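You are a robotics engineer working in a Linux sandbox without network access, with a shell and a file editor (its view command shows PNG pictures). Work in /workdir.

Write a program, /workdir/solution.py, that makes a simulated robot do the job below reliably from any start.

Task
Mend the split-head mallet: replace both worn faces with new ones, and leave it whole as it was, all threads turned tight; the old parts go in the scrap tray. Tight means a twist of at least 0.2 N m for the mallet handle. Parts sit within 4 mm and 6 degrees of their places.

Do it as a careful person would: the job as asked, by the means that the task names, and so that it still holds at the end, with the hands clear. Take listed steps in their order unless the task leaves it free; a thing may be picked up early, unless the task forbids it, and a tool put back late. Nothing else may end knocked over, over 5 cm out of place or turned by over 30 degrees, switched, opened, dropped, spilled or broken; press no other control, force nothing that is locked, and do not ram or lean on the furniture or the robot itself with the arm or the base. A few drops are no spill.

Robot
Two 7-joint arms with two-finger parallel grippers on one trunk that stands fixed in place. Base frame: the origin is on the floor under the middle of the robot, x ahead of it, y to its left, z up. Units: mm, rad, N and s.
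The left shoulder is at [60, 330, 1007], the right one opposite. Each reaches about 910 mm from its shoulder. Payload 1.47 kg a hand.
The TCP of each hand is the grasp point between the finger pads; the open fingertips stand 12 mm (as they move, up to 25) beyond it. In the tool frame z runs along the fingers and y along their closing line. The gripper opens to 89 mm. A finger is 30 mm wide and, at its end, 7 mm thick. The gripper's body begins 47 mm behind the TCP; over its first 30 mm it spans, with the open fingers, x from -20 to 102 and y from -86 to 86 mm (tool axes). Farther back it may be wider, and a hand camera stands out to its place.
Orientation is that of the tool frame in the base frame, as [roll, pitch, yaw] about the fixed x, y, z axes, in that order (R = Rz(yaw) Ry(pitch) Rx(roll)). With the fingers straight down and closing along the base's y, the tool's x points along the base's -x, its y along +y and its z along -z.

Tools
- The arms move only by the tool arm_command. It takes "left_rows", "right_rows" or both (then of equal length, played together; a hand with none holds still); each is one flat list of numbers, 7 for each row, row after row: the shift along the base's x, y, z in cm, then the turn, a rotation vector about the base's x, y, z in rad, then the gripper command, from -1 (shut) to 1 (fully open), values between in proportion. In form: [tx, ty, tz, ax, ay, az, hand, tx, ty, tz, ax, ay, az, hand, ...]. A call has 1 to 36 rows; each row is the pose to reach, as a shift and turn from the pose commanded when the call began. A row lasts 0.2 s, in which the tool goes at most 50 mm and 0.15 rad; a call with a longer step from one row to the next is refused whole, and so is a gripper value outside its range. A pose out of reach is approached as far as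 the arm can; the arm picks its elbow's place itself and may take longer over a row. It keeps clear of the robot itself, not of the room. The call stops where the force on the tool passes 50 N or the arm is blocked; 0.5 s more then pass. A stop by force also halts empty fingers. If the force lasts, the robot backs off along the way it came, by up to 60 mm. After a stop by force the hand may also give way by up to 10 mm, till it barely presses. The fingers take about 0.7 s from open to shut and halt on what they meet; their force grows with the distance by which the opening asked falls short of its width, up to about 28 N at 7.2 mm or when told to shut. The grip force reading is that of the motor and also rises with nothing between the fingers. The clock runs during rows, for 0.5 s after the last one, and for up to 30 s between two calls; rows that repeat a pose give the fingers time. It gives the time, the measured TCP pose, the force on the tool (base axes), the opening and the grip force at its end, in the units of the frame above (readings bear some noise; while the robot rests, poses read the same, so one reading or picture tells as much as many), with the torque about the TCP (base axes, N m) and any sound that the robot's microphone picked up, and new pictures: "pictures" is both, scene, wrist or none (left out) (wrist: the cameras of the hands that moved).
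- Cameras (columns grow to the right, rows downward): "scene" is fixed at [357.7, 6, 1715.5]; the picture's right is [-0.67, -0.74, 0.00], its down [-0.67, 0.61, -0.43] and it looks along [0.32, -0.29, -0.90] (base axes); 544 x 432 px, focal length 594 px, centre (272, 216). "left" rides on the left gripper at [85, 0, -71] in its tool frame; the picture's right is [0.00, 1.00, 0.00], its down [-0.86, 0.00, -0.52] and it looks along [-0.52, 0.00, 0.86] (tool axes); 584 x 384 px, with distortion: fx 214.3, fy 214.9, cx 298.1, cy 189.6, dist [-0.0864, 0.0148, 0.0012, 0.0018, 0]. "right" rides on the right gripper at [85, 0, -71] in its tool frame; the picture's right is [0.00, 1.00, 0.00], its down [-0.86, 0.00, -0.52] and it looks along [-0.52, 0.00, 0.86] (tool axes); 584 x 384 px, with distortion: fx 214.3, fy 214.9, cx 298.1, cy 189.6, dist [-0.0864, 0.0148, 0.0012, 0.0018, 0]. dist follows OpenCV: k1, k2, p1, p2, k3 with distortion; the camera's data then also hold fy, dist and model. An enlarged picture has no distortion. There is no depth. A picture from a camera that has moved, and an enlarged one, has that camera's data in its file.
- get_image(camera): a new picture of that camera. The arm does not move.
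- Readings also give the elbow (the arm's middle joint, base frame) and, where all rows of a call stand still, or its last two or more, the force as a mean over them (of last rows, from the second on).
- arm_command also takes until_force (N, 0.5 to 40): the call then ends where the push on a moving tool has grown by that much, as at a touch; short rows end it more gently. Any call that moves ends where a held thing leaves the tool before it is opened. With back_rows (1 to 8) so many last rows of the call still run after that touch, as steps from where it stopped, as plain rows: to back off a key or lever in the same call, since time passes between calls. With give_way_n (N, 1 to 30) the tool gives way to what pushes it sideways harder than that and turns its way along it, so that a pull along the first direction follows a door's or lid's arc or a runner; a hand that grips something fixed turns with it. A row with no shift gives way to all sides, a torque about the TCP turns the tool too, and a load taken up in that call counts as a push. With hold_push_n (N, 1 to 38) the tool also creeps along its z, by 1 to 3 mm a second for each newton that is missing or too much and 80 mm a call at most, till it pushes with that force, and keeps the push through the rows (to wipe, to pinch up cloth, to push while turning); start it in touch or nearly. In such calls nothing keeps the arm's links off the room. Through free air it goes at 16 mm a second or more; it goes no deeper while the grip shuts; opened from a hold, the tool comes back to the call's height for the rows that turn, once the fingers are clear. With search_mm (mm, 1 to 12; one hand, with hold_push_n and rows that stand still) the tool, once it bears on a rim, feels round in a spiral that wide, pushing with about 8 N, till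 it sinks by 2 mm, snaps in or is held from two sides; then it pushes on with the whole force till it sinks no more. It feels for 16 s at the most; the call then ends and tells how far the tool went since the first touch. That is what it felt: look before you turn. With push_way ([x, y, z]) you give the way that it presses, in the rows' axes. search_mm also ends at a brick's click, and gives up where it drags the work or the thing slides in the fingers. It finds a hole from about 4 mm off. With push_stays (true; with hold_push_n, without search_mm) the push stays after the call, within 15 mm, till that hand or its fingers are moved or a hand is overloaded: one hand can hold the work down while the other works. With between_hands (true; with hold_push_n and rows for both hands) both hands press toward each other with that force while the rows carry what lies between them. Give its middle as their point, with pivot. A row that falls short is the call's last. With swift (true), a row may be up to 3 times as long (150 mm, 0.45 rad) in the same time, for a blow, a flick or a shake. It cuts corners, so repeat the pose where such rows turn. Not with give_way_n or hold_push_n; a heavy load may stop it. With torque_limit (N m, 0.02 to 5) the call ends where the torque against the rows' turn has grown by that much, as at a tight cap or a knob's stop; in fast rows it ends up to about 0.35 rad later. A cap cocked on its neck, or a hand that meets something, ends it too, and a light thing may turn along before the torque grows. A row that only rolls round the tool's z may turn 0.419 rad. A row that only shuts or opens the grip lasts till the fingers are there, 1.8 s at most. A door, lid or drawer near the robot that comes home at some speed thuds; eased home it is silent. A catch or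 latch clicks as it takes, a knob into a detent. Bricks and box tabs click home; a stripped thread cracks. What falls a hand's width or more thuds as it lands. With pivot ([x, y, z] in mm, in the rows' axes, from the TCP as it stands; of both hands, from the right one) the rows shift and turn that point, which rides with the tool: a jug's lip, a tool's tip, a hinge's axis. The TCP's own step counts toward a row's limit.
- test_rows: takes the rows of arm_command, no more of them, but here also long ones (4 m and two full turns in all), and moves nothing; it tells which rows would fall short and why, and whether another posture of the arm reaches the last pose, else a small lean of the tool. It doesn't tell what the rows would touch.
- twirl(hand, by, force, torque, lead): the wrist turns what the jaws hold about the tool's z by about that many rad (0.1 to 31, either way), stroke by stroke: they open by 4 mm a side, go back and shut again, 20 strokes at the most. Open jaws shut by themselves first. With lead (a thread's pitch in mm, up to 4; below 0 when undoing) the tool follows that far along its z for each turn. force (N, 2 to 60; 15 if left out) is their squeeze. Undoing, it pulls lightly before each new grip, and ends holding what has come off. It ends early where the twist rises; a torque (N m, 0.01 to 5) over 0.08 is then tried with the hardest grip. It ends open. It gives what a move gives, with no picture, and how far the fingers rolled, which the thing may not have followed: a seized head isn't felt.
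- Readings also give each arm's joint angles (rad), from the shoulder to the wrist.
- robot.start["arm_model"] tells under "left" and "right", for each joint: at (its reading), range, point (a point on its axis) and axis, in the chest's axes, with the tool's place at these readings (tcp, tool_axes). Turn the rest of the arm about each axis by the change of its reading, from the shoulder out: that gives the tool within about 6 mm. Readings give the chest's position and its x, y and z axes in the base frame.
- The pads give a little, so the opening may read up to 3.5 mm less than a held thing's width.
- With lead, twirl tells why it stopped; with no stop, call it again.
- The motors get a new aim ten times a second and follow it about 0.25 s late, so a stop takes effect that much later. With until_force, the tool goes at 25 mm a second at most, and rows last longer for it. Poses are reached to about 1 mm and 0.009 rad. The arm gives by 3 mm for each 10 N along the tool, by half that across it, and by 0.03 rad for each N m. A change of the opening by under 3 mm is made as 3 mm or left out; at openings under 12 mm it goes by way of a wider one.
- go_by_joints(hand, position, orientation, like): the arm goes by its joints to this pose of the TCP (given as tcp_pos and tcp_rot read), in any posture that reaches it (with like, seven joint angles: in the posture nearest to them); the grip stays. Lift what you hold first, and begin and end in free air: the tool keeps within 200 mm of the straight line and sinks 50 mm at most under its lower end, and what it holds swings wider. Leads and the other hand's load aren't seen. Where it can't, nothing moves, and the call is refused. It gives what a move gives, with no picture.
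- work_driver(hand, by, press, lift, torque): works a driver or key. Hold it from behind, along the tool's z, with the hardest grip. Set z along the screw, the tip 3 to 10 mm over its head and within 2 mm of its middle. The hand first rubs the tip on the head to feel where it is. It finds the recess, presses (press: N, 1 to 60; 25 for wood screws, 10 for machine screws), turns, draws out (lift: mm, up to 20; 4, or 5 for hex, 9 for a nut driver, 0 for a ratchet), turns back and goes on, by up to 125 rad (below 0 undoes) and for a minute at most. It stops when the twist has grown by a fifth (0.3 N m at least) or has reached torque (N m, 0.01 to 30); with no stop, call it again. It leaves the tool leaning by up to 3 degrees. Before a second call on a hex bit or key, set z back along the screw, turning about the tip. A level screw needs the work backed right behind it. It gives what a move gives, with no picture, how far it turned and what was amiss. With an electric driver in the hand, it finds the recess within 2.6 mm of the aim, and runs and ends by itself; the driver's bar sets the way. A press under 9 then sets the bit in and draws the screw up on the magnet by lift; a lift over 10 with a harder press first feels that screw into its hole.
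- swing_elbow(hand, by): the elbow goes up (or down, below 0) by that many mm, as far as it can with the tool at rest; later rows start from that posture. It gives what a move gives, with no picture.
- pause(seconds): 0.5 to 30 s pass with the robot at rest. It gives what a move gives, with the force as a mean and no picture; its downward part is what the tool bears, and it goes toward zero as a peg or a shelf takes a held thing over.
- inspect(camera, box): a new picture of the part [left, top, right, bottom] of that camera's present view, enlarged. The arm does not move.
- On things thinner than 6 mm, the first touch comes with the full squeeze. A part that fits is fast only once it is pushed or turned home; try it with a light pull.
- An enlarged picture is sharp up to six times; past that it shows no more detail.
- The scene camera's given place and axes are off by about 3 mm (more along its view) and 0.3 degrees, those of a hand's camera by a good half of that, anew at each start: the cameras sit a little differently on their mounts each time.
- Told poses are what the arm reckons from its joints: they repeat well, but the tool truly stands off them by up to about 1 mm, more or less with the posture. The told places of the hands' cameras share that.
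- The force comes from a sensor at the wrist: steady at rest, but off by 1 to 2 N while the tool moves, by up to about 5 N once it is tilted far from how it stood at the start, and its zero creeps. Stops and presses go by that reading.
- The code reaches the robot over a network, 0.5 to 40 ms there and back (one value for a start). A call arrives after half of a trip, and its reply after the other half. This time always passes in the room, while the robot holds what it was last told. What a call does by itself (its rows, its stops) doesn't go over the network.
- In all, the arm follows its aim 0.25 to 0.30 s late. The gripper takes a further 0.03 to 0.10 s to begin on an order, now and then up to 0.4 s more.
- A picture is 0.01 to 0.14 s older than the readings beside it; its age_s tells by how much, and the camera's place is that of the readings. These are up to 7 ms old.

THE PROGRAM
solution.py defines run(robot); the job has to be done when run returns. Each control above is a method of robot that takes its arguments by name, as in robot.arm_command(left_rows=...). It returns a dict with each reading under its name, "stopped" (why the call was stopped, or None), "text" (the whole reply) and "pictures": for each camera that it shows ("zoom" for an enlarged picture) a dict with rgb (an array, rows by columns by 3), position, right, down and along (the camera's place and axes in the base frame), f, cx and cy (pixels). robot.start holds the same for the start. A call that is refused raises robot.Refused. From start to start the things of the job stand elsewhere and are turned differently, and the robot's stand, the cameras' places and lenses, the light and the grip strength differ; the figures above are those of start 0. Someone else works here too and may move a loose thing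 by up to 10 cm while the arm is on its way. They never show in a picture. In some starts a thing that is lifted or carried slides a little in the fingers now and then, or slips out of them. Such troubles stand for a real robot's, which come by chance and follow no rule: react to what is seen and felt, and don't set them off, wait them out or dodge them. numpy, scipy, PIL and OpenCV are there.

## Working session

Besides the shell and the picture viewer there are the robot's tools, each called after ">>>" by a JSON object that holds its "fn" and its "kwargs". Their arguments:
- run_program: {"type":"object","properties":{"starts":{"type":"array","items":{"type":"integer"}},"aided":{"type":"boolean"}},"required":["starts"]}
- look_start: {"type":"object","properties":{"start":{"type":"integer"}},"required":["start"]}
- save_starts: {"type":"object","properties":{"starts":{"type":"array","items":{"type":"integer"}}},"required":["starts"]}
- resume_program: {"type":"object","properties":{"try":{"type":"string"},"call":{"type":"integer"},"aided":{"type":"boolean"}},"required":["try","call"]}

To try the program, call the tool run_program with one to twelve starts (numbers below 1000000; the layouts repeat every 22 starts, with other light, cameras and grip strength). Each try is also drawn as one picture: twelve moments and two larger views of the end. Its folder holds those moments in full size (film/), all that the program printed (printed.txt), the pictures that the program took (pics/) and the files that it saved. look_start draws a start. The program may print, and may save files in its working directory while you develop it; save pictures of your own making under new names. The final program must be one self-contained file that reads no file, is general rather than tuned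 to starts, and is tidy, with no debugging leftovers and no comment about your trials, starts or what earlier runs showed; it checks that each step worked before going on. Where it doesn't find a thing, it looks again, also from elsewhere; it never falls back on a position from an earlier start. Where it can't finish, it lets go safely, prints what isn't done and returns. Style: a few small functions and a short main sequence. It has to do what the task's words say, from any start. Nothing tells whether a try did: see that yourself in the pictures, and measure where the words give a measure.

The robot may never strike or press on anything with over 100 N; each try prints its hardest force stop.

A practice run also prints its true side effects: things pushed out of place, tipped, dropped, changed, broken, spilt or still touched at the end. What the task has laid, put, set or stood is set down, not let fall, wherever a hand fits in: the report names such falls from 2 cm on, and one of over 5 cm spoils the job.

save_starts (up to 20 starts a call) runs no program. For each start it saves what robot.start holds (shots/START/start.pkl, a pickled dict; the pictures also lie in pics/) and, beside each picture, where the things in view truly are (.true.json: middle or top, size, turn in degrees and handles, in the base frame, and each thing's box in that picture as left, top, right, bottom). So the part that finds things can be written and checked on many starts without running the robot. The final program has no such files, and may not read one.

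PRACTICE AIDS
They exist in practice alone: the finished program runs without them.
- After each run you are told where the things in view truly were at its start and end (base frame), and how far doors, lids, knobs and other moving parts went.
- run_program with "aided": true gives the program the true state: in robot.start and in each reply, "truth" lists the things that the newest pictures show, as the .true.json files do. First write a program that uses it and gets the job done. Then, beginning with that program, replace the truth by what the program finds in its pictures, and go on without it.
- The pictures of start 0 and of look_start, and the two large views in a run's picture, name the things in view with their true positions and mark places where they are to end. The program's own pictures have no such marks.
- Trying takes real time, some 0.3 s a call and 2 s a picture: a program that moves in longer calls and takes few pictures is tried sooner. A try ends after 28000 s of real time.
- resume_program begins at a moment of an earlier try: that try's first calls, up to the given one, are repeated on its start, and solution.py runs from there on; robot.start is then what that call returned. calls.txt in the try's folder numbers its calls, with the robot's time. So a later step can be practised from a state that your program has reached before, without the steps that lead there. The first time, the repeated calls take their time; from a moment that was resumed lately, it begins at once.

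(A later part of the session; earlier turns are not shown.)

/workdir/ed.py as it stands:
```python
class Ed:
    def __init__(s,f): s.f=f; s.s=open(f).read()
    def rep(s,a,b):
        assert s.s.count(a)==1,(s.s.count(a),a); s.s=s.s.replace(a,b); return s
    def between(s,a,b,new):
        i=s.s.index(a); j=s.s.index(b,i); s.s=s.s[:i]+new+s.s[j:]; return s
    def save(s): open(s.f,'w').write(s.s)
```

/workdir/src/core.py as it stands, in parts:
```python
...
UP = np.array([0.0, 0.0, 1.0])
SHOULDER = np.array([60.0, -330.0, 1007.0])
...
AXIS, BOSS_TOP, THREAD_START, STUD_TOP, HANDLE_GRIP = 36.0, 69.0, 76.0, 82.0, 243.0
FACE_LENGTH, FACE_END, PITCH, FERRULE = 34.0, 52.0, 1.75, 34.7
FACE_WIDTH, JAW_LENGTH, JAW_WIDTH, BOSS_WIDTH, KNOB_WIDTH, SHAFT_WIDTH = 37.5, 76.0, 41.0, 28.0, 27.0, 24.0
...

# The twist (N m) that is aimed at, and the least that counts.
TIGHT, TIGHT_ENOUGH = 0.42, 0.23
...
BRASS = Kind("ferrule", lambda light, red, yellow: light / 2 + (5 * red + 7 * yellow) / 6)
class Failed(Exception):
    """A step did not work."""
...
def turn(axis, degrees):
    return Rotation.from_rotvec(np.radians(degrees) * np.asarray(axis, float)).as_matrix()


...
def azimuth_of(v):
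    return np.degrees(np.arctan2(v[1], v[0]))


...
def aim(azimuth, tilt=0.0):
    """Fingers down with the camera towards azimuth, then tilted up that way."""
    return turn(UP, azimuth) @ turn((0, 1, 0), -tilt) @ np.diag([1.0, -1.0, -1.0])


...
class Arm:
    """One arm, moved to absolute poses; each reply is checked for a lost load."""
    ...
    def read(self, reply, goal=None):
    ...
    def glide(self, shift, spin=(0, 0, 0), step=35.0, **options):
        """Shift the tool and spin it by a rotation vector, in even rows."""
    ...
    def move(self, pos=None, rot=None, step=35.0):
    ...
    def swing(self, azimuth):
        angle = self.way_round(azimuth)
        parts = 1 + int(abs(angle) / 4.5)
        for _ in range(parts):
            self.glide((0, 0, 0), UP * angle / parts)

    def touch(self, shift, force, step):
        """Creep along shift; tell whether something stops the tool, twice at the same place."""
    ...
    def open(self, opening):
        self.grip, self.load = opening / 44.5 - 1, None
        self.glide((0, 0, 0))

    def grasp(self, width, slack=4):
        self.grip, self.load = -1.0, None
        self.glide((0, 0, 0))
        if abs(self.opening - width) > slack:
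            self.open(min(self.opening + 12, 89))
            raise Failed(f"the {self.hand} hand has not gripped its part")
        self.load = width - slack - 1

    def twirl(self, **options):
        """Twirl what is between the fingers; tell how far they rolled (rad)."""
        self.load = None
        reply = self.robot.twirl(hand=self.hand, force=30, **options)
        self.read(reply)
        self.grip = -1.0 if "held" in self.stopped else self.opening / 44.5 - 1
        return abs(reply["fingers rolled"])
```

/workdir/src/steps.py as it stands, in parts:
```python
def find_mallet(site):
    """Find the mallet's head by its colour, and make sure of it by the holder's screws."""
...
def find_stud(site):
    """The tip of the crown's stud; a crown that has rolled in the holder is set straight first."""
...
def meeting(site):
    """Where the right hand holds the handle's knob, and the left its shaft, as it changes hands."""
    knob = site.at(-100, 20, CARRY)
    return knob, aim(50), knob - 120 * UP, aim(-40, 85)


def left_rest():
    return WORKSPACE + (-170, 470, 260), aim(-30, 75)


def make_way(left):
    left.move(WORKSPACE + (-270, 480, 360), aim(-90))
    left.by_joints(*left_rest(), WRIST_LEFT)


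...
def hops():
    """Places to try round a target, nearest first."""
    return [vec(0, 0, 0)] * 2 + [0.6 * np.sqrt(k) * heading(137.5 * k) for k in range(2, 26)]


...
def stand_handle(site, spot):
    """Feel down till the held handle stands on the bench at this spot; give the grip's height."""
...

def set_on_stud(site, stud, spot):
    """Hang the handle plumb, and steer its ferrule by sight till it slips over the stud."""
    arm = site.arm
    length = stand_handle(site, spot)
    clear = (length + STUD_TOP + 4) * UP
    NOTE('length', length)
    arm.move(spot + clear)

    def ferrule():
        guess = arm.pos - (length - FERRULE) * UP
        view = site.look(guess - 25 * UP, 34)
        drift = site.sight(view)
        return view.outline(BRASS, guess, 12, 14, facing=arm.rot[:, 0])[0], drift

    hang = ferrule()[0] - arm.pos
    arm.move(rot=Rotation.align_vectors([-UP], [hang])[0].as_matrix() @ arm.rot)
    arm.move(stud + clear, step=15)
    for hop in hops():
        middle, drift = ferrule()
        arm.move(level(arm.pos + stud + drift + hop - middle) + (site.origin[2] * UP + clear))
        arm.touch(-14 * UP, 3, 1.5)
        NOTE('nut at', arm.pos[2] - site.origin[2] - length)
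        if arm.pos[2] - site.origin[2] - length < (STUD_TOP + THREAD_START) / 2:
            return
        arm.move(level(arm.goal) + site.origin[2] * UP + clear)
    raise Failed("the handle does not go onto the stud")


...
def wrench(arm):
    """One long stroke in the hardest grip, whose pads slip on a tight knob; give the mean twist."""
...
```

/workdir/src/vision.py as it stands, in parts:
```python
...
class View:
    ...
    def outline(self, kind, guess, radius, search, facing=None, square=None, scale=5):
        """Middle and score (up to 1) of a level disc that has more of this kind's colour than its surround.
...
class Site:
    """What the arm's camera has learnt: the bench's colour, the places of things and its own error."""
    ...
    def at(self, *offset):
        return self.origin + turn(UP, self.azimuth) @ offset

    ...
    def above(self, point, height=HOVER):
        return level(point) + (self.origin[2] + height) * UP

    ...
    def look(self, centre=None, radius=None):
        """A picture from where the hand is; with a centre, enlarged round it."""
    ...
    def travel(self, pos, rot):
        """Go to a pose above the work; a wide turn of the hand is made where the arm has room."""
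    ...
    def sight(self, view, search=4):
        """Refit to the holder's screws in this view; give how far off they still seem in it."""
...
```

```bash
cd /workdir && cat > src/x8.py <<'E'

def tr():
    T = SPY.r.get_image(camera='scene')['truth'] + SPY.r.get_image(camera='right')['truth']
    return next((t for t in T if 'handle' in t['name']), None)
def _run(robot):
    right, left = Arm(robot, "right"), Arm(robot, "left"); site = Site(right); arm = right
    make_way(left); find_mallet(site)
    arm.move(site.at(-90, -90, 300), site.aim(-90)); arm.move(site.at(0, -70, HANDLE_GRIP))
    site.sight(site.look(site.at(0, 0, 10), 70)); arm.move(site.at(0, 0, HANDLE_GRIP), step=15)
    print(tr())
    arm.open(40); idle = arm.twist; arm.grasp(KNOB_WIDTH); a = 0
    for sign, n in ((1, 24), (-1, 30)):
        out = []
        for k in range(n):
            arm.glide((0, 0, 0), sign * 0.14 * UP); t = arm.twist - idle; a += sign * 8
            out.append(f"{tr()['yaw']:.0f}:{t:.2f}")
        print(*out)
    arm.open(40)
E
cat src/core.py src/vision.py src/steps.py src/dev.py src/x8.py > solution.py; for s in 173 174 177; do grep -c . runs/037_start$s/calls.txt; grep twirl runs/037_start$s/calls.txt | tr '\n' ';'; echo; done
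```

```text
297
27 100.9 s twirl;28 163.1 s twirl;29 179.0 s twirl;224 555.1 s twirl;225 591.8 s twirl;
296
27 99.0 s twirl;28 161.4 s twirl;29 177.1 s twirl;223 563.5 s twirl;224 609.2 s twirl;
295
27 111.9 s twirl;28 172.9 s twirl;222 555.8 s twirl;223 601.6 s twirl;
```

>>> {"fn": "run_program", "kwargs": {"starts": [174,182], "aided": true}}

```text
start 174: the program ran to its end; ended at 80 s after 179 calls; force stops 0; side effects: none; picture: runs/038_start174/film.png
truly, at the start (base frame, mm): new face middle [642.0, -210.0, 757.0], turned 51.0 degrees; new face middle [732.0, -286.0, 757.0], turned 45.0 degrees; mallet jaw middle [705.0, -130.0, 793.0], turned -90.0 degrees; mallet handle middle [705.0, -130.0, 917.0], turned -90.0 degrees; worn face middle [705.0, -95.0, 776.0], turned -177.0 degrees; worn face middle [705.0, -165.0, 776.0], turned -165.0 degrees; scrap top [700.0, 57.0, 744.0], turned -88.0 degrees
truly, at the end (base frame, mm): new face middle [642.0, -210.0, 757.0], turned 51.0 degrees; new face middle [732.0, -286.0, 757.0], turned 45.0 degrees; mallet jaw middle [705.0, -130.0, 793.0], turned -92.0 degrees; mallet handle middle [705.0, -130.0, 917.0], turned -113.0 degrees; worn face middle [706.0, -95.0, 776.0], turned 178.0 degrees; worn face middle [704.0, -166.0, 776.0], turned 173.0 degrees; scrap top [700.0, 57.0, 744.0], turned -88.0 degrees; mallet leaflet middle [838.0, -45.0, 890.0], turned -92.0 degrees; mallet crown middle [705.0, -130.0, 787.0], turned -92.0 degrees; nail set middle [684.0, 216.0, 756.0], turned -90.0 degrees; scrap tray middle [700.0, 57.0, 753.0], turned -88.0 degrees; green curved claw hammer middle [690.0, 314.0, 751.0], turned -90.0 degrees; yellow tack hammer middle [678.0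, 448.0, 748.0], turned -90.0 degrees; hammer peg middle [622.0, 561.0, 782.0], turned -90.0 degrees; hammer peg middle [664.0, 561.0, 782.0], turned -90.0 degrees; hammer peg middle [706.0, 561.0, 782.0], turned -90.0 degrees
{'name': 'mallet handle', 'centre': [705.0, -130.0, 917.0], 'size': [28.0, 30.0, 215.0], 'yaw': -90.0, 'tilt': 0, 'foot_top_z': [809.0, 1024.0]}
-82:-0.08 -74:-0.07 -66:-0.04 -58:-0.01 -50:0.01 -42:-0.01 -34:0.01 -26:-0.02 -18:0.00 -10:-0.01 -2:-0.01 6:-0.01 14:-0.02 22:-0.03 30:-0.03 38:-0.03 46:-0.02 54:-0.03 62:-0.02 70:-0.03 78:-0.02 86:-0.03 94:-0.03 102:-0.03
95:0.02 86:0.03 78:0.02 70:0.00 62:0.01 54:0.01 46:0.02 38:0.02 30:0.02 22:0.03 14:0.02 6:0.03 -2:0.02 -10:0.00 -18:0.03 -26:0.01 -34:0.01 -42:0.01 -50:0.03 -58:0.02 -66:0.06 -74:0.08 -82:0.09 -90:0.15 -98:0.21 -105:0.30 -107:0.24 -109:0.38 -113:0.43 -113:0.32

start 182: the program ran to its end; ended at 81 s after 179 calls; force stops 0; side effects: none; picture: runs/038_start182/film.png
truly, at the start (base frame, mm): new face middle [840.0, -441.0, 757.0], turned 21.0 degrees; new face middle [595.0, -314.0, 757.0], turned 12.0 degrees; mallet jaw middle [705.0, -130.0, 793.0], turned -90.0 degrees; mallet handle middle [705.0, -130.0, 917.0], turned -90.0 degrees; worn face middle [705.0, -95.0, 776.0], turned -177.0 degrees; worn face middle [705.0, -165.0, 776.0], turned -165.0 degrees; scrap top [620.0, 31.0, 744.0], turned 76.0 degrees
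truly, at the end (base frame, mm): new face middle [840.0, -441.0, 757.0], turned 21.0 degrees; new face middle [595.0, -314.0, 757.0], turned 12.0 degrees; mallet jaw middle [705.0, -130.0, 793.0], turned -92.0 degrees; mallet handle middle [705.0, -130.0, 917.0], turned -113.0 degrees; worn face middle [706.0, -95.0, 776.0], turned 178.0 degrees; worn face middle [704.0, -165.0, 776.0], turned 3.0 degrees; scrap top [620.0, 31.0, 744.0], turned 76.0 degrees; mallet leaflet middle [824.0, -63.0, 890.0], turned -88.0 degrees; mallet crown middle [705.0, -130.0, 787.0], turned -92.0 degrees; scrap tray middle [620.0, 31.0, 753.0], turned 76.0 degrees; nail set middle [684.0, 216.0, 756.0], turned -90.0 degrees; green curved claw hammer middle [690.0, 314.0, 751.0], turned -90.0 degrees; yellow tack hammer middle [678.0, 448.0, 748.0], turned -90.0 degrees; hammer peg middle [622.0, 561.0, 782.0], turned -90.0 degrees; hammer peg middle [664.0, 561.0, 782.0], turned -90.0 degrees; hammer peg middle [706.0, 561.0, 782.0], turned -90.0 degrees
{'name': 'mallet handle', 'centre': [705.0, -130.0, 917.0], 'size': [28.0, 30.0, 215.0], 'yaw': -90.0, 'tilt': 0, 'foot_top_z': [809.0, 1024.0]}
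-82:-0.10 -74:-0.05 -66:-0.05 -58:-0.05 -50:-0.05 -42:-0.03 -34:-0.03 -26:-0.01 -18:-0.03 -10:-0.02 -2:-0.01 6:-0.02 14:-0.03 22:-0.03 30:-0.04 38:-0.03 46:-0.02 54:-0.04 62:-0.02 70:-0.03 78:-0.03 86:-0.04 94:-0.02 102:-0.03
95:0.02 87:0.02 78:0.02 70:0.01 62:0.04 54:0.03 46:0.02 38:0.03 31:0.04 22:0.02 14:0.03 6:0.02 -2:0.03 -10:0.02 -18:0.02 -26:0.04 -34:0.03 -42:0.03 -50:0.03 -58:0.05 -66:0.06 -74:0.08 -82:0.10 -90:0.16 -98:0.14 -105:0.34 -106:0.25 -109:0.36 -113:0.42 -113:0.32
```

```bash
cd /workdir && cat > src/x8.py <<'E'

import random
def tr():
    T = SPY.r.get_image(camera='scene')['truth'] + SPY.r.get_image(camera='right')['truth']
    return next((t for t in T if 'handle' in t['name']), None)
def renew_head(site): return find_stud(site)[0]
_st = start_thread; _un = unscrew_handle
def unscrew_handle(site):
    _un(site); arm = site.arm
    arm.move(site.at(0, 0, HANDLE_GRIP + 25))
def take_back(site, left, _t=take_back):
    right = site.arm; extra = random.uniform(-100, 100); print(f"extra {extra:.0f}")
    knob, knob_rot, shaft, shaft_rot = meeting(site)
    site.travel(knob + 75 * UP, knob_rot); right.open(75); left.move(shaft, shaft_rot)
    right.move(knob, step=15); right.move(knob, turn(UP, extra * 0.6) @ knob_rot)
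    right.grasp(KNOB_WIDTH); left.open(60); left.move(shaft - 100 * shaft_rot[:, 2]); left.move(*left_rest())
def start_thread(site, stud):
    print('on stud', tr()['yaw'], site.arm.pos[2], end='; '); _st(site, stud); print('started', tr()['yaw'], site.arm.pos[2], tr()['foot_top_z'])
def tighten_handle(site):
    arm = site.arm
    print('rolled', arm.twirl(by=16, lead=PITCH, torque=TIGHT), arm.stopped[:20], tr()['yaw'])
    slips = 0
    for stroke in range(7):
        arm.swing(azimuth_of(arm.pos - SHOULDER) + 70); idle = arm.twist; arm.grasp(KNOB_WIDTH); out = []; ts = []
        for k in range(10):
            arm.glide((0, 0, -0.055), -0.2 * UP); t = arm.twist - idle; ts.append(t)
            if t > 0.045 or k == 9: out.append(f"{tr()['yaw']:.0f}:{t * 100:.0f}")
        arm.open(40); print(*out)
        slips += np.mean(ts) > 0.25
        if slips > 2: break
E
cat src/core.py src/vision.py src/steps.py src/dev.py src/x8.py > solution.py
```

```text
(no output)
```

>>> {"fn": "run_program", "kwargs": {"starts": [174,182,144,147], "aided": true}}

```text
start 174: the program ran to its end; ended at 438 s after 258 calls; force stops 0; side effects: none; picture: runs/039_start174/film.png
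truly, at the start (base frame, mm): new face middle [642.0, -210.0, 757.0], turned 51.0 degrees; new face middle [732.0, -286.0, 757.0], turned 45.0 degrees; mallet jaw middle [705.0, -130.0, 793.0], turned -90.0 degrees; mallet handle middle [705.0, -130.0, 917.0], turned -90.0 degrees; worn face middle [705.0, -95.0, 776.0], turned -177.0 degrees; worn face middle [705.0, -165.0, 776.0], turned -165.0 degrees; scrap top [700.0, 57.0, 744.0], turned -88.0 degrees
truly, at the end (base frame, mm): new face middle [642.0, -210.0, 757.0], turned 51.0 degrees; new face middle [732.0, -286.0, 757.0], turned 45.0 degrees; mallet jaw middle [705.0, -129.0, 792.0], turned -91.0 degrees; mallet handle middle [706.0, -130.0, 916.0], turned -135.0 degrees; worn face middle [705.0, -94.0, 775.0], turned 179.0 degrees; worn face middle [704.0, -165.0, 775.0], turned 179.0 degrees; scrap top [700.0, 57.0, 744.0], turned -88.0 degrees; mallet crown middle [705.0, -130.0, 787.0], turned -91.0 degrees; nail set middle [684.0, 216.0, 756.0], turned -90.0 degrees; mallet leaflet middle [838.0, -45.0, 890.0], turned -92.0 degrees; green curved claw hammer middle [690.0, 314.0, 751.0], turned -90.0 degrees; scrap tray middle [700.0, 57.0, 753.0], turned -88.0 degrees; yellow tack hammer middle [678.0, 448.0, 748.0], turned -90.0 degrees; hammer peg middle [622.0, 561.0, 782.0], turned -90.0 degrees; hammer peg middle [664.0, 561.0, 782.0], turned -90.0 degrees; hammer peg middle [706.0, 561.0, 782.0], turned -90.0 degrees
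extra 37
on stud -20.0 989.3; started 77.0 988.2 [815.0, 1030.0]
rolled 16.005  -120.0
126:1
11:5
-12:7 -23:11 -34:17 -46:29 -51:38 -51:24 -53:32 -53:22 -54:39
-54:24 -55:42 -55:21 -56:41 -56:29 -57:37 -59:33 -59:34 -64:34 -64:22
-69:31 -78:33 -85:29 -90:29 -93:34 -103:40 -110:42 -115:31 -116:33 -126:44
-135:36 -136:29 -136:39 -136:28 -136:40 -136:28 -136:38 -136:30 -136:44 -136:29

start 182: the program ran to its end; ended at 424 s after 254 calls; force stops 0; side effects: none; picture: runs/039_start182/film.png
truly, at the start (base frame, mm): new face middle [840.0, -441.0, 757.0], turned 21.0 degrees; new face middle [595.0, -314.0, 757.0], turned 12.0 degrees; mallet jaw middle [705.0, -130.0, 793.0], turned -90.0 degrees; mallet handle middle [705.0, -130.0, 917.0], turned -90.0 degrees; worn face middle [705.0, -95.0, 776.0], turned -177.0 degrees; worn face middle [705.0, -165.0, 776.0], turned -165.0 degrees; scrap top [620.0, 31.0, 744.0], turned 76.0 degrees
truly, at the end (base frame, mm): new face middle [840.0, -441.0, 757.0], turned 21.0 degrees; new face middle [595.0, -314.0, 757.0], turned 12.0 degrees; mallet jaw middle [705.0, -130.0, 792.0], turned -91.0 degrees; mallet handle middle [706.0, -130.0, 916.0], turned -81.0 degrees; worn face middle [706.0, -94.0, 775.0], turned 179.0 degrees; worn face middle [704.0, -166.0, 775.0], turned -1.0 degrees; scrap top [620.0, 31.0, 744.0], turned 76.0 degrees; mallet crown middle [705.0, -130.0, 787.0], turned -91.0 degrees; mallet leaflet middle [824.0, -63.0, 890.0], turned -88.0 degrees; nail set middle [684.0, 216.0, 756.0], turned -90.0 degrees; scrap tray middle [620.0, 31.0, 753.0], turned 76.0 degrees; green curved claw hammer middle [690.0, 314.0, 751.0], turned -90.0 degrees; yellow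 tack hammer middle [678.0, 448.0, 748.0], turned -90.0 degrees; hammer peg middle [622.0, 561.0, 782.0], turned -90.0 degrees; hammer peg middle [664.0, 561.0, 782.0], turned -90.0 degrees; hammer peg middle [706.0, 561.0, 782.0], turned -90.0 degrees
extra 33
on stud 42.0 988.6; started 139.0 986.9 [815.0, 1030.0]
rolled 16.005  -58.0
-172:0
73:5
39:6 28:16 19:30 11:41 10:29 10:39 10:29 10:39
7:37 7:27 5:34 5:23 -1:37 -7:38 -8:24 -15:33 -24:41 -28:37
-39:29 -47:31 -49:25 -58:40 -64:43 -65:27 -69:38 -74:39 -75:23 -77:42
-80:33 -81:35 -81:32 -81:30 -81:30 -81:34 -81:32 -81:36 -81:32 -81:36

start 144: the program ran to its end; ended at 420 s after 258 calls; force stops 0; side effects: none; picture: runs/039_start144/film.png
truly, at the start (base frame, mm): new face middle [646.0, -293.0, 757.0], turned -85.0 degrees; new face middle [588.0, -392.0, 757.0], turned -125.0 degrees; mallet jaw middle [705.0, -130.0, 793.0], turned -90.0 degrees; mallet handle middle [705.0, -130.0, 917.0], turned -90.0 degrees; worn face middle [705.0, -95.0, 776.0], turned -177.0 degrees; worn face middle [705.0, -165.0, 776.0], turned -165.0 degrees; scrap top [696.0, 58.0, 744.0], turned -125.0 degrees
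truly, at the end (base frame, mm): new face middle [646.0, -293.0, 757.0], turned -85.0 degrees; new face middle [588.0, -392.0, 757.0], turned -125.0 degrees; mallet jaw middle [705.0, -129.0, 792.0], turned -91.0 degrees; mallet handle middle [704.0, -130.0, 916.0], turned -74.0 degrees; worn face middle [706.0, -94.0, 775.0], turned 179.0 degrees; worn face middle [705.0, -165.0, 775.0], turned 179.0 degrees; scrap top [696.0, 58.0, 744.0], turned -125.0 degrees; mallet crown middle [705.0, -130.0, 787.0], turned -91.0 degrees; mallet leaflet middle [837.0, -173.0, 890.0], turned -90.0 degrees; nail set middle [684.0, 216.0, 756.0], turned -90.0 degrees; scrap tray middle [696.0, 58.0, 753.0], turned -125.0 degrees; green curved claw hammer middle [690.0, 314.0, 751.0], turned -90.0 degrees; yellow tack hammer middle [678.0, 448.0, 748.0], turned -90.0 degrees; hammer peg middle [622.0, 561.0, 782.0], turned -90.0 degrees; hammer peg middle [664.0, 561.0, 782.0], turned -90.0 degrees; hammer peg middle [706.0, 561.0, 782.0], turned -90.0 degrees
extra 21
on stud 50.0 990.9; started 147.0 988.6 [815.0, 1030.0]
rolled 16.005  -49.0
-164:4
81:5
69:5 58:5 46:11 35:18 24:28 17:28 17:20 15:41 15:26 11:45
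8:34 8:26 4:32 4:8 -2:26 -12:23 -23:36 -30:39 -30:24 -36:38
-46:34 -54:40 -58:28 -59:26 -65:38 -65:22 -67:38 -69:31 -69:33 -71:31
-71:24 -73:36 -73:19 -74:28 -74:20 -74:30 -74:19 -75:37 -75:20 -75:38

start 147: the program ran to its end; ended at 251 s after 79 calls; force stops 0; side effects: none; picture: runs/039_start147/film.png
truly, at the start (base frame, mm): new face middle [803.0, -429.0, 757.0], turned 45.0 degrees; new face middle [663.0, -405.0, 757.0], turned -19.0 degrees; mallet jaw middle [705.0, -130.0, 793.0], turned -90.0 degrees; mallet handle middle [705.0, -130.0, 917.0], turned -90.0 degrees; worn face middle [705.0, -95.0, 776.0], turned -177.0 degrees; worn face middle [705.0, -165.0, 776.0], turned -165.0 degrees; scrap top [608.0, 60.0, 744.0], turned -90.0 degrees; scrap tray middle [608.0, 60.0, 753.0], turned -90.0 degrees
truly, at the end (base frame, mm): new face middle [803.0, -429.0, 757.0], turned 45.0 degrees; new face middle [663.0, -405.0, 757.0], turned -19.0 degrees; mallet jaw middle [705.0, -130.0, 793.0], turned -88.0 degrees; mallet handle middle [637.0, -132.0, 847.0], turned 95.0 degrees; worn face middle [704.0, -95.0, 776.0], turned 0.0 degrees; worn face middle [706.0, -165.0, 776.0], turned -178.0 degrees; scrap top [608.0, 60.0, 744.0], turned -90.0 degrees; mallet crown middle [705.0, -130.0, 787.0], turned -88.0 degrees; nail set middle [684.0, 216.0, 756.0], turned -90.0 degrees; mallet leaflet middle [843.0, -173.0, 890.0], turned -90.0 degrees; scrap tray middle [608.0, 60.0, 753.0], turned -90.0 degrees; green curved claw hammer middle [690.0, 314.0, 751.0], turned -90.0 degrees; yellow tack hammer middle [678.0, 448.0, 748.0], turned -90.0 degrees; hammer peg middle [622.0, 561.0, 782.0], turned -90.0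 degrees; hammer peg middle [664.0, 561.0, 782.0], turned -90.0 degrees; hammer peg middle [706.0, 561.0, 782.0], turned -90.0 degrees
extra -61
Stopped, as the right arm did not get to [ 706. -132. 1008.] . Not done: screwing the handle on tight.
```

```bash
cd /workdir && grep twirl runs/037_start193/calls.txt | tr '\n' ';'; cat runs/03[13]*/calls.jsonl runs/030*/calls.jsonl | python -c "
import sys,json,collections
c=collections.Counter()
for l in sys.stdin:
    r=json.loads(l)
    for k in r:
        if not k.startswith(('left','right','chest')): c[k if 'ound' not in k and 'hear' not in k else (k,str(r[k])[:40],r['by'][-3] if len(r['by'])>2 else '')]+=1
print(c)"; tail -12 runs/039_start147/log.txt | head -0; grep -B4 "FAILED" runs/039_start147/log.txt | cut -c1-200
cat > src/x9.py <<'E'

class Ear:
    def __init__(s, r): s.r, s.start, s.Refused = r, r.start, r.Refused
    def __getattr__(s, n):
        def call(**k):
            r = getattr(s.r, n)(**k)
            for line in r['text'].splitlines():
                if any(w in line.lower() for w in ('sound', 'crack', 'heard', 'click', 'thud')): print('EAR', line[:100])
            return r
        return call
def NOTE(*a): pass
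def run(robot):
    arm = Arm(Ear(robot), "right"); arm.grip = arm.opening / 44.5 - 1
    def tr():
        T = robot.get_image(camera='scene')['truth'] + robot.get_image(camera='right')['truth']
        return round(next(t for t in T if 'handle' in t['name'])['yaw'])
    print(tr(), *[f"{wrench(arm):.2f}>{tr()}" for _ in range(5)])
    robot.pause(seconds=30); robot.pause(seconds=30)
    for rep in range(2):
        arm.swing(-40); idle = arm.twist; arm.grasp(KNOB_WIDTH); out = []
        for k in range(16):
            arm.glide((0, 0, 0), 0.1 * UP); t = arm.twist - idle; out.append(f"{tr()}:{-t * 100:.0f}")
        arm.open(40); print(*out)
E
cat src/core.py src/vision.py src/steps.py src/x9.py > solution.py
```

```text
27 111.8 s twirl;28 172.6 s twirl;223 558.3 s twirl;224 594.1 s twirl;Counter({'stopped': 7391, 'n': 7391, 'call': 7391, 'by': 7391, 'hand': 7391, 'time_s': 6246, 'truth': 1443, 'stops so far': 353, 'hardest press of base, trunk or arm so far': 275, 'taken': 232, 'stopped in row 3 (right hand)': 162, 'stopped in row 4 (right hand)': 155, 'fingers rolled': 107, 'strokes': 107, '2.79 times; it has an f, cx and cy of its own': 65, '3.45 times; it has an f, cx and cy of its own': 57, '2.80 times; it has an f, cx and cy of its own': 46, 'stopped in row 17 (right hand)': 31, 'stopped in row 5 (right hand)': 30, 'stopped in row 2 (right hand)': 27, '5.91 times; it has an f, cx and cy of its own': 26, 'stopped in row 10 (right hand)': 26, 'stopped in row 13 (right hand)': 24, '2.82 times; it has an f, cx and cy of its own': 20, '2.77 times; it has an f, cx and cy of its own': 20, 'stopped in row 31 (right hand)': 19, '1.16 times; it has an f, cx and cy of its own': 19, '1.32 times; it has an f, cx and cy of its own': 19, '3.47 times; it has an f, cx and cy of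 its own': 17, '2.69 times; it has an f, cx and cy of its own': 17, 'stopped in row 12 (right hand)': 17, 'stopped in row 29 (right hand)': 16, '4.29 times; it has an f, cx and cy of its own': 16, '2.68 times; it has an f, cx and cy of its own': 16, '2.70 times; it has an f, cx and cy of its own': 16, '5.92 times; it has an f, cx and cy of its own': 16, '3.46 times; it has an f, cx and cy of its own': 16, '2.73 times; it has an f, cx and cy of its own': 16, '1.31 times; it has an f, cx and cy of its own': 16, 'stopped (right hand)': 16, 'stopped in row 19 (right hand)': 15, 'stopped in row 14 (right hand)': 15, '3.42 times; it has an f, cx and cy of its own': 15, '4.32 times; it has an f, cx and cy of its own': 14, '2.74 times; it has an f, cx and cy of its own': 14, '1.27 times; it has an f, cx and cy of its own': 13, '3.49 times; it has an f, cx and cy of its own': 12, 'stopped in row 7 (right hand)': 12, 'stopped in row 30 (right hand)': 12, 'stopped in row 18 (right hand)': 12, 'stopped in row 28 (right hand)': 12, '1.30 times; it has an f, cx and cy of its own': 12, '1.37 times; it has an f, cx and cy of its own': 11, 'stopped in row 11 (right hand)': 11, 'stopped in row 32 (right hand)': 11, '4.69 times; it has an f, cx and cy of its own': 11, '1.09 times; it has an f, cx and cy of its own': 11, '4.78 times; it has an f, cx and cy of its own': 10, 'stopped in row 1 (right hand)': 10, 'stopped in row 20 (right hand)': 9, '2.67 times; it has an f, cx and cy of its own': 9, '1.10 times; it has an f, cx and cy of its own': 9, '1.17 times; it has an f, cx and cy of its own': 9, '4.84 times; it has an f, cx and cy of its own': 9, '4.56 times; it has an f, cx and cy of its own': 8, '1.29 times; it has an f, cx and cy of its own': 8, '1.08 times; it has an f, cx and cy of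 its own': 8, '1.11 times; it has an f, cx and cy of its own': 8, '5.86 times; it has an f, cx and cy of its own': 7, '4.75 times; it has an f, cx and cy of its own': 7, '2.71 times; it has an f, cx and cy of its own': 7, '3.66 times; it has an f, cx and cy of its own': 7, '1.13 times; it has an f, cx and cy of its own': 7, '1.38 times; it has an f, cx and cy of its own': 6, 'stopped in row 15 (right hand)': 6, '5.84 times; it has an f, cx and cy of its own': 6, 'stopped in row 6 (right hand)': 6, '3.90 times; it has an f, cx and cy of its own': 5, 'stopped in row 21 (right hand)': 5, 'stopped in row 22 (right hand)': 5, '4.62 times; it has an f, cx and cy of its own': 5, '1.25 times; it has an f, cx and cy of its own': 5, '1.24 times; it has an f, cx and cy of its own': 5, '4.77 times; it has an f, cx and cy of its own': 5, '4.57 times; it has an f, cx and cy of its own': 5, '5.87 times; it has an f, cx and cy of its own': 5, '4.88 times; it has an f, cx and cy of its own': 4, '5.90 times; it has an f, cx and cy of its own': 4, '5.00 times; it has an f, cx and cy of its own': 4, '1.28 times; it has an f, cx and cy of its own': 4, 'stopped in row 16 (right hand)': 4, '3.09 times; it has an f, cx and cy of its own': 4, '2.99 times; it has an f, cx and cy of its own': 4, '2.98 times; it has an f, cx and cy of its own': 4, '3.89 times; it has an f, cx and cy of its own': 4, 'stopped in row 26 (right hand)': 4, 'the right wrist leant on something, up to 16 N': 4, '4.99 times; it has an f, cx and cy of its own': 4, '3.70 times; it has an f, cx and cy of its own': 4, '5.78 times; it has an f, cx and cy of its own': 4, '3.65 times; it has an f, cx and cy of its own': 4, '1.36 times; it has an f, cx and cy of its own': 3, '5.93 times; it has an f, cx and cy of its own': 3, ('heard',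 'thud', 'travel'): 3, '3.00 times; it has an f, cx and cy of its own': 3, '5.88 times; it has an f, cx and cy of its own': 3, '2.75 times; it has an f, cx and cy of its own': 3, '1.26 times; it has an f, cx and cy of its own': 3, '3.12 times; it has an f, cx and cy of its own': 3, '1.12 times; it has an f, cx and cy of its own': 3, '5.45 times; it has an f, cx and cy of its own': 3, '3.01 times; it has an f, cx and cy of its own': 3, 'stopped in row 9 (right hand)': 3, '1.33 times; it has an f, cx and cy of its own': 3, '3.03 times; it has an f, cx and cy of its own': 3, 'the right wrist leant on something, up to 20 N': 3, 'the right wrist leant on something, up to 25 N': 3, 'the right wrist leant on something, up to 8 N': 3, 'the right wrist leant on something, up to 28 N': 3, 'stopped in row 33 (right hand)': 3, '4.63 times; it has an f, cx and cy of its own': 3, '3.06 times; it has an f, cx and cy of its own': 3, '3.52 times; it has an f, cx and cy of its own': 3, '1.21 times; it has an f, cx and cy of its own': 3, '1.23 times; it has an f, cx and cy of its own': 3, '3.18 times; it has an f, cx and cy of its own': 2, '3.26 times; it has an f, cx and cy of its own': 2, '5.75 times; it has an f, cx and cy of its own': 2, '4.51 times; it has an f, cx and cy of its own': 2, '5.73 times; it has an f, cx and cy of its own': 2, '3.73 times; it has an f, cx and cy of its own': 2, '3.43 times; it has an f, cx and cy of its own': 2, '5.77 times; it has an f, cx and cy of its own': 2, '3.15 times; it has an f, cx and cy of its own': 2, '3.04 times; it has an f, cx and cy of its own': 2, '3.92 times; it has an f, cx and cy of its own': 2, '4.79 times; it has an f, cx and cy of its own': 2, '3.23 times; it has an f, cx and cy of its own': 2, '3.81 times; it has an f, cx and cy of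 its own': 2, '3.40 times; it has an f, cx and cy of its own': 2, '5.67 times; it has an f, cx and cy of its own': 2, '1.39 times; it has an f, cx and cy of its own': 2, 'stopped in row 25 (right hand)': 2, 'stopped in row 8 (right hand)': 2, '3.83 times; it has an f, cx and cy of its own': 2, '3.93 times; it has an f, cx and cy of its own': 2, '5.01 times; it has an f, cx and cy of its own': 2, 'the right wrist leant on something, up to 19 N': 2, 'the right wrist leant on something, up to 15 N': 2, '4.98 times; it has an f, cx and cy of its own': 2, '2.81 times; it has an f, cx and cy of its own': 2, 'the right wrist leant on something, up to 13 N': 2, 'the right wrist leant on something, up to 32 N': 2, 'the right wrist leant on something, up to 18 N': 2, '3.91 times; it has an f, cx and cy of its own': 2, '5.74 times; it has an f, cx and cy of its own': 2, '5.43 times; it has an f, cx and cy of its own': 2, '3.74 times; it has an f, cx and cy of its own': 2, 'the right forearm leant on something, up to 14 N': 2, '5.83 times; it has an f, cx and cy of its own': 2, 'the right forearm leant on something, up to 13 N': 2, '3.68 times; it has an f, cx and cy of its own': 2, '0.89 times; it has an f, cx and cy of its own': 2, '3.62 times; it has an f, cx and cy of its own': 2, '5.94 times; it has an f, cx and cy of its own': 1, '4.87 times; it has an f, cx and cy of its own': 1, '3.21 times; it has an f, cx and cy of its own': 1, '3.31 times; it has an f, cx and cy of its own': 1, '4.94 times; it has an f, cx and cy of its own': 1, ('heard', 'thud', 'renew_head'): 1, '2.96 times; it has an f, cx and cy of its own': 1, 'stopped in row 23 (right hand)': 1, '5.41 times; it has an f, cx and cy of its own': 1, '4.21 times; it has an f, cx and cy of its own': 1, '5.02 times; it has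 an f, cx and cy of its own': 1, '5.96 times; it has an f, cx and cy of its own': 1, '5.89 times; it has an f, cx and cy of its own': 1, '4.68 times; it has an f, cx and cy of its own': 1, '5.69 times; it has an f, cx and cy of its own': 1, '5.95 times; it has an f, cx and cy of its own': 1, '4.89 times; it has an f, cx and cy of its own': 1, '3.24 times; it has an f, cx and cy of its own': 1, '4.52 times; it has an f, cx and cy of its own': 1, '5.05 times; it has an f, cx and cy of its own': 1, '1.15 times; it has an f, cx and cy of its own': 1, '5.44 times; it has an f, cx and cy of its own': 1, 'the right wrist leant on something, up to 17 N': 1, 'the right wrist leant on something, up to 5 N': 1, 'the right wrist leant on something, up to 22 N': 1, 'the right wrist leant on something, up to 10 N': 1, 'the right wrist leant on something, up to 6 N': 1, 'the right wrist leant on something, up to 11 N': 1, 'the right wrist leant on something, up to 30 N': 1, 'the right wrist leant on something, up to 9 N': 1, 'the right wrist leant on something, up to 24 N': 1, 'the right wrist leant on something, up to 48 N': 1, 'the right wrist leant on something, up to 29 N': 1, 'the right wrist leant on something, up to 49 N': 1, 'the right wrist leant on something, up to 7 N': 1, '4.35 times; it has an f, cx and cy of its own': 1, 'stopped in row 34 (right hand)': 1, '5.32 times; it has an f, cx and cy of its own': 1, ('heard', 'thud', 'take_new_face'): 1, '2.78 times; it has an f, cx and cy of its own': 1, '3.20 times; it has an f, cx and cy of its own': 1, '4.83 times; it has an f, cx and cy of its own': 1, '4.24 times; it has an f, cx and cy of its own': 1, 'stopped in row 24 (right hand)': 1, '3.05 times; it has an f, cx and cy of its own': 1, '4.95 times; it has an f, cx and cy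 of its own': 1, '3.27 times; it has an f, cx and cy of its own': 1, '5.03 times; it has an f, cx and cy of its own': 1, '3.95 times; it has an f, cx and cy of its own': 1, '4.50 times; it has an f, cx and cy of its own': 1, '5.39 times; it has an f, cx and cy of its own': 1, '3.75 times; it has an f, cx and cy of its own': 1, '4.82 times; it has an f, cx and cy of its own': 1, '3.84 times; it has an f, cx and cy of its own': 1, '5.97 times; it has an f, cx and cy of its own': 1, '5.71 times; it has an f, cx and cy of its own': 1, '5.68 times; it has an f, cx and cy of its own': 1, '4.80 times; it has an f, cx and cy of its own': 1, '3.10 times; it has an f, cx and cy of its own': 1, '5.51 times; it has an f, cx and cy of its own': 1, '3.51 times; it has an f, cx and cy of its own': 1, '3.63 times; it has an f, cx and cy of its own': 1, '3.07 times; it has an f, cx and cy of its own': 1, '3.39 times; it has an f, cx and cy of its own': 1, 'the right forearm leant on something, up to 15 N': 1, 'the right forearm leant on something, up to 33 N': 1, 'the right forearm leant on something, up to 21 N': 1, 'the right forearm leant on something, up to 45 N': 1, 'the right forearm leant on something, up to 35 N': 1, 'the right forearm leant on something, up to 29 N': 1, 'the right forearm leant on something, up to 22 N': 1, 'the right forearm leant on something, up to 16 N': 1, 'the right forearm leant on something, up to 46 N': 1, '3.86 times; it has an f, cx and cy of its own': 1, '5.48 times; it has an f, cx and cy of its own': 1, '1.35 times; it has an f, cx and cy of its own': 1, '5.85 times; it has an f, cx and cy of its own': 1, '5.82 times; it has an f, cx and cy of its own': 1, '5.31 times; it has an f, cx and cy of its own': 1, ('heard', 'thud', 'run'): 1, '3.76 times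; it has an f, cx and cy of its own': 1, '0.91 times; it has an f, cx and cy of its own': 1, '3.82 times; it has an f, cx and cy of its own': 1, '2.76 times; it has an f, cx and cy of its own': 1, '0.92 times; it has an f, cx and cy of its own': 1, '4.81 times; it has an f, cx and cy of its own': 1, '1.06 times; it has an f, cx and cy of its own': 1, '3.54 times; it has an f, cx and cy of its own': 1, '4.76 times; it has an f, cx and cy of its own': 1, '0.90 times; it has an f, cx and cy of its own': 1, '0.93 times; it has an f, cx and cy of its own': 1, 'the right forearm leant on something, up to 28 N': 1, 'the right forearm leant on something, up to 36 N': 1, 'the right forearm leant on something, up to 47 N': 1})
66 inspect r set_on_stud>ferrule>look handle[635, -132, 933]/95/1
67 231s r run>set_on_stud>move [633.2, -134.1, 1007.5] az151 F [0.0, 0.2, -1.3] o 26.7 q [-0.0, 0.5, 0.5, 1.3, -0.2, 1.4, -2.2] 
68 232s r run>set_on_stud>move [700.7, -133.8, 1006.3] az151 F [-0.1, 0.6, -1.6] o 26.7 q [0.2, 1.0, 0.4, 0.4, -0.3, 1.8, -2.3] 
69 234s r run>set_on_stud>move [701.6, -133.9, 1007.5] az151 F [0.0, 0.2, -1.5] o 26.7 q [0.2, 1.0, 0.4, 0.4, -0.3, 1.8, -2.3] 
# FAILED the right arm did not get to [ 706. -132. 1008.] 
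```

```bash
cd /workdir && python - <<'E'
import json,glob,numpy as np
from scipy.spatial.transform import Rotation as R
out=[]
for f in sorted(glob.glob('runs/03[13469]*/calls.jsonl')):
    S=[r for r in map(json.loads,open(f)) if 'right_tcp_pos' in r and 'set_on_stud' in r['by'] and 'stand_handle' not in r['by']]
    if not S: continue
    r=min(S,key=lambda r:r['right_joint angles'][3]); z=R.from_euler('xyz',r['right_tcp_rot']).as_matrix()[:,2]
    out.append((round(r['right_joint angles'][3],2),f[5:17],round(r['right_tcp_pos'][1]),round(r['right_tcp_pos'][2]),np.degrees(z[:2]).round(1).tolist()))
for o in sorted(out)[:14]: print(o)
print(len(out),[o[0] for o in sorted(out)][14:])
E
```

```text
(0.37, '039_start147', -134, 1006, [-1.5, 0.7])
(0.38, '039_start144', -130, 1000, [-0.7, -0.2])
(0.44, '033_start166', -132, 1003, [-0.8, 1.5])
(0.47, '036_start144', -130, 1001, [-0.0, -0.4])
(0.5, '031_start150', -131, 998, [-0.5, 0.2])
(0.52, '034_start144', -130, 1000, [-0.2, 0.0])
(0.52, '036_start147', -132, 998, [-0.7, 0.6])
(0.55, '033_start145', -130, 999, [-0.1, 0.6])
(0.55, '034_start150', -130, 999, [-0.1, -0.1])
(0.56, '031_start144', -130, 999, [-0.1, -0.5])
(0.56, '031_start147', -132, 998, [-0.2, 0.4])
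(0.56, '033_start171', -128, 999, [0.1, -0.6])
(0.56, '034_start147', -133, 996, [-0.8, 0.4])
(0.56, '036_start150', -132, 998, [-0.2, 0.3])
39 [0.57, 0.6, 0.61, 0.61, 0.61, 0.61, 0.61, 0.62, 0.62, 0.63, 0.64, 0.67, 0.72, 0.73, 0.74, 0.75, 0.75, 0.87, 0.88, 0.88, 0.91, 0.93, 0.93, 0.94, 1.0]
```

>>> {"fn": "resume_program", "kwargs": {"try": "037_start193", "call": 224, "aided": true}}

```text
start 193: the program ran to its end; ended at 776 s after 181 calls; force stops 0; side effects: none; picture: runs/040_start193/film.png
truly, at the start (base frame, mm): new face middle [614.0, -359.0, 757.0], turned -70.0 degrees; new face middle [740.0, -408.0, 757.0], turned -11.0 degrees; mallet jaw middle [705.0, -130.0, 793.0], turned -90.0 degrees; mallet handle middle [705.0, -130.0, 917.0], turned -90.0 degrees; worn face middle [705.0, -95.0, 776.0], turned -177.0 degrees; worn face middle [705.0, -165.0, 776.0], turned -165.0 degrees; scrap top [679.0, 42.0, 744.0], turned -66.0 degrees
truly, at the end (base frame, mm): new face middle [704.0, -94.0, 776.0], turned 2.0 degrees; new face middle [706.0, -166.0, 776.0], turned 2.0 degrees; mallet jaw middle [705.0, -130.0, 793.0], turned -88.0 degrees; mallet handle middle [705.0, -130.0, 917.0], turned 106.0 degrees; worn face middle [693.0, 11.0, 763.0], turned 25.0 degrees; worn face middle [673.0, 55.0, 763.0], turned 24.0 degrees; scrap top [679.0, 42.0, 744.0], turned -66.0 degrees; mallet leaflet middle [836.0, -154.0, 890.0], turned -90.0 degrees; mallet crown middle [705.0, -130.0, 787.0], turned -88.0 degrees; scrap tray middle [679.0, 42.0, 753.0], turned -66.0 degrees; nail set middle [684.0, 216.0, 756.0], turned -90.0 degrees; green curved claw hammer middle [690.0, 314.0, 751.0], turned -90.0 degrees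; yellow tack hammer middle [678.0, 448.0, 748.0], turned -90.0 degrees; hammer peg middle [622.0, 561.0, 782.0], turned -90.0 degrees; hammer peg middle [664.0, 561.0, 782.0], turned -90.0 degrees; hammer peg middle [706.0, 561.0, 782.0], turned -90.0 degrees
10 0.34>-4 0.33>-58 0.30>-64 0.31>-65 0.31>-66
-63:29 -62:32 -61:40 -55:33 -49:24 -43:22 -38:16 -31:14 -26:9 -20:10 -14:8 -9:7 -3:4 3:5 8:5 14:1
20:1 26:-0 31:1 37:-0 43:-0 49:1 54:3 60:1 66:-0 72:2 77:-0 83:4 89:1 95:3 100:2 106:2
```

```bash
cd /workdir && grep -H "^# length" runs/0[23]*/log.txt | awk -F'[/ ]' '{print $NF, $2}' | sort -n | awk '{a[NR]=$0} END{print NR; for(i=1;i<=NR;i++) if(i<=3||i>NR-9||i%10==0) printf "%s; ", a[i]; print ""}'; grep -n "take_back\|hand_over\|stand_handle\|unscrew_handle" runs/039_start147/log.txt | tail -24 | sed 's/ q \[.*\]//; s/run>//' | cut -c1-150
```

```text
57
170.07 033_start172; 170.19 034_start146; 170.43 031_start146; 171.92 034_start149; 173.1 031_start150; 174.19 021_start74; 175.54 031_start149; 177.87 029_start125; 178.75 024_start89; 178.76 033_start166; 180.96 021_start80; 182.77 039_start147; 183.65 033_start161; 188.0 029_start124; 188.75 029_start127; 188.79 029_start126; 
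43:40 189s r hand_over>open [605.5, -112.1, 1003.8] az50 F [0.1, 0.4, 0.1] o 45.1 
44:41 190s r hand_over>move [605.2, -112.0, 1079.1] az50 F [-0.4, 0.3, 0.3] o 45.1 
45:42 193s l hand_over>move [579.8, 307.2, 881.4] az-14 F [-0.5, -0.2, 1.8] o 23.2 
53:49 201s r take_back>travel>move [605.3, -111.8, 1079.6] az50 F [-0.3, 0.2, 0.1] o 45.1 
54:50 202s r take_back>open [605.3, -111.7, 1079.9] az50 F [0.0, 0.0, 0.1] o 75.3 
55:51 206s l take_back>move [604.9, -112.9, 884.2] az-37 F [-1.3, -0.9, 1.5] o 23.2 
56:52 207s r take_back>move [605.3, -112.5, 1004.0] az50 F [-0.4, -0.1, 0.2] o 75.3 
57:53 209s r take_back>move [605.4, -112.1, 1004.4] az13 F [0.2, 0.2, -0.3] o 75.3 
58:54 210s r take_back>grasp [605.5, -112.1, 1003.9] az13 F [-0.3, 0.8, -0.2] o 27.3 
59:55 211s l take_back>open [605.0, -112.7, 884.4] az-37 F [-1.4, -0.8, 1.4] o 59.9 
60:56 212s l take_back>move [528.8, -48.1, 893.0] az-37 F [-1.1, -0.8, 1.7] o 59.9 
61:57 215s l take_back>move [519.9, 249.8, 999.7] az-30 F [-0.9, -0.3, 1.7] o 59.9 
62:58 216s r set_on_stud>stand_handle>move [605.6, -112.2, 1003.6] az13 F [-0.3, 0.2, 0.1] o 27.3 
63:59 220s r set_on_stud>stand_handle>swing [605.0, -111.8, 1004.4] az151 F [-0.4, 0.0, -0.2] o 26.7 
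64:60 221s r set_on_stud>stand_handle>move [633.3, -131.3, 1005.4] az151 F [0.2, 0.3, 0.3] o 26.7 
65:61 222s r set_on_stud>stand_handle>move [633.5, -131.8, 944.9] az151 F [-0.3, 0.4, -0.2] o 26.7 
66:62 226s r set_on_stud>stand_handle>touch [633.7, -131.5, 922.0] az151 F [-0.3, 0.4, -0.2] o 26.7 ose now lies on the row's line, as far along as th
67:63 227s r set_on_stud>stand_handle>touch [633.4, -131.4, 922.0] az151 F [0.1, 0.0, 0.0] o 26.7 ose now lies on the row's line, as far along as the 
76:70 235s r let_go>stand_handle>move [701.7, -132.3, 1003.9] az151 F [0.2, 0.3, -0.4] o 26.7 
77:71 236s r let_go>stand_handle>swing [701.7, -132.3, 1004.0] az151 F [0.1, 0.3, -0.4] o 26.7 
78:72 238s r let_go>stand_handle>move [632.6, -131.5, 1001.4] az151 F [0.3, -0.1, -2.7] o 26.7 
79:73 238s r let_go>stand_handle>move [633.2, -131.4, 944.4] az151 F [0.3, 0.0, -0.5] o 26.7 
80:74 242s r let_go>stand_handle>touch [633.5, -131.4, 921.9] az151 F [-0.1, 0.4, -0.1] o 26.7 ose now lies on the row's line, as far along as the too
81:75 243s r let_go>stand_handle>touch [633.6, -131.4, 921.9] az151 F [0.1, 0.2, 0.3] o 26.7 ose now lies on the row's line, as far along as the tool 
```

```bash
cd /workdir && python - <<'E'
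import re,glob,numpy as np
O=[];N=[]
for f in sorted(glob.glob('runs/03[1346]*/log.txt')):
    t=open(f).read(); m=re.search(r'# ferrule \[(.*?)\] (\S+)',t)
    if m: v=list(map(float,m[1].split())); O.append((round(np.hypot(*v[:2]),1),float(m[2]))); N.append(t.count('# nut at'))
print(sorted(O)[-8:], min(o[1] for o in O), np.median([o[0] for o in O])); print(sorted(N))
from ed import Ed
e=Ed('src/steps.py')
e.between('def set_on_stud(','def start_thread(','''def see_ferrule(site, length):
    """The middle of the held handle's ferrule, and how far off the holder seems in the same view."""
    guess = site.arm.pos - (length - FERRULE) * UP
    view = site.look(guess - 25 * UP, 34)
    drift = site.sight(view)
    NOTE('ferrule', length, *(lambda m, s: (m - guess, s))(*view.outline(BRASS, guess, 12, 14, facing=site.arm.rot[:, 0])))
    return view.outline(BRASS, guess, 12, 14, facing=site.arm.rot[:, 0])[0], drift


def regrip(site, spot):
    """Stand the handle on the bench and take it anew, plumb and at a known height."""
    middle, _ = see_ferrule(site, stand_handle(site, spot))
    site.arm.open(36)
    site.arm.move(site.above(middle, HANG), step=5)
    site.arm.grasp(KNOB_WIDTH)


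def set_on_stud(site, stud, spot):
    """Steer the handle's ferrule by sight till it slips over the stud."""
    arm, clear = site.arm, HANG + STUD_TOP + 4
    for tries in (4, 10, 26):
        regrip(site, spot)
        arm.move(site.above(arm.goal, clear + 4), step=20)
        arm.move(site.above(stud, clear + 4), step=15)
        for hop in hops()[:tries]:
            middle, drift = see_ferrule(site, HANG)
            arm.move(site.above(arm.pos + stud + drift + hop - middle, clear))
            arm.touch(-14 * UP, 3, 1.5)
            NOTE('nut at', arm.pos[2] - site.origin[2] - HANG)
            if arm.pos[2] - site.origin[2] - HANG < (STUD_TOP + THREAD_START) / 2:
                return
            arm.move(site.above(arm.goal, clear))
    raise Failed("the handle does not go onto the stud")


''')
e.save()
e=Ed('src/core.py')
e.rep('''# The twist (N m) that''','''# How far above its end the handle is held as it goes back on.
HANG = 172.0

# The twist (N m) that''')
e.save()
E
cat > src/x8.py <<'E'

import random
def tr():
    T = SPY.r.get_image(camera='scene')['truth'] + SPY.r.get_image(camera='right')['truth']
    t = next((t for t in T if 'handle' in t['name']), None)
    return f"{t['centre']} tilt {t['tilt']} hand {np.round(SITE[0].arm.pos)}"
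SITE = []
def renew_head(site): SITE.append(site); return find_stud(site)[0]
def take_back(site, left):
    right = site.arm; up, lean, off = random.uniform(0, 18), random.uniform(-4, 4), random.uniform(-4, 4); print(f"up {up:.0f} lean {lean:.1f} off {off:.1f}")
    knob, knob_rot, shaft, shaft_rot = meeting(site)
    site.travel(knob + 75 * UP, knob_rot); right.open(75); left.move(shaft, shaft_rot)
    right.move(knob + up * UP + off * knob_rot[:, 0], aim(50, lean), step=15)
    right.grasp(KNOB_WIDTH); left.open(60); left.move(shaft - 100 * shaft_rot[:, 2]); left.move(*left_rest())
def regrip(site, spot, _r=regrip):
    _r(site, spot); print(tr())
def tighten_handle(site):
    print('rolled', site.arm.twirl(by=8, lead=PITCH, torque=TIGHT), site.arm.stopped[:20], tr())
E
cat src/core.py src/vision.py src/steps.py src/dev.py src/x8.py > solution.py
```

```text
[(np.float64(1.8), 0.87), (np.float64(1.9), 0.87), (np.float64(1.9), 0.87), (np.float64(2.4), 0.87), (np.float64(2.6), 0.87), (np.float64(2.8), 0.87), (np.float64(3.2), 0.87), (np.float64(4.0), 0.87)] 0.86 1.5
[1, 1, 1, 1, 1, 1, 1, 1, 1, 1, 1, 1, 1, 1, 1, 1, 1, 1, 1, 1, 1, 1, 1, 1, 1, 1, 1, 1, 1, 1, 1, 1, 2, 5, 6]
```

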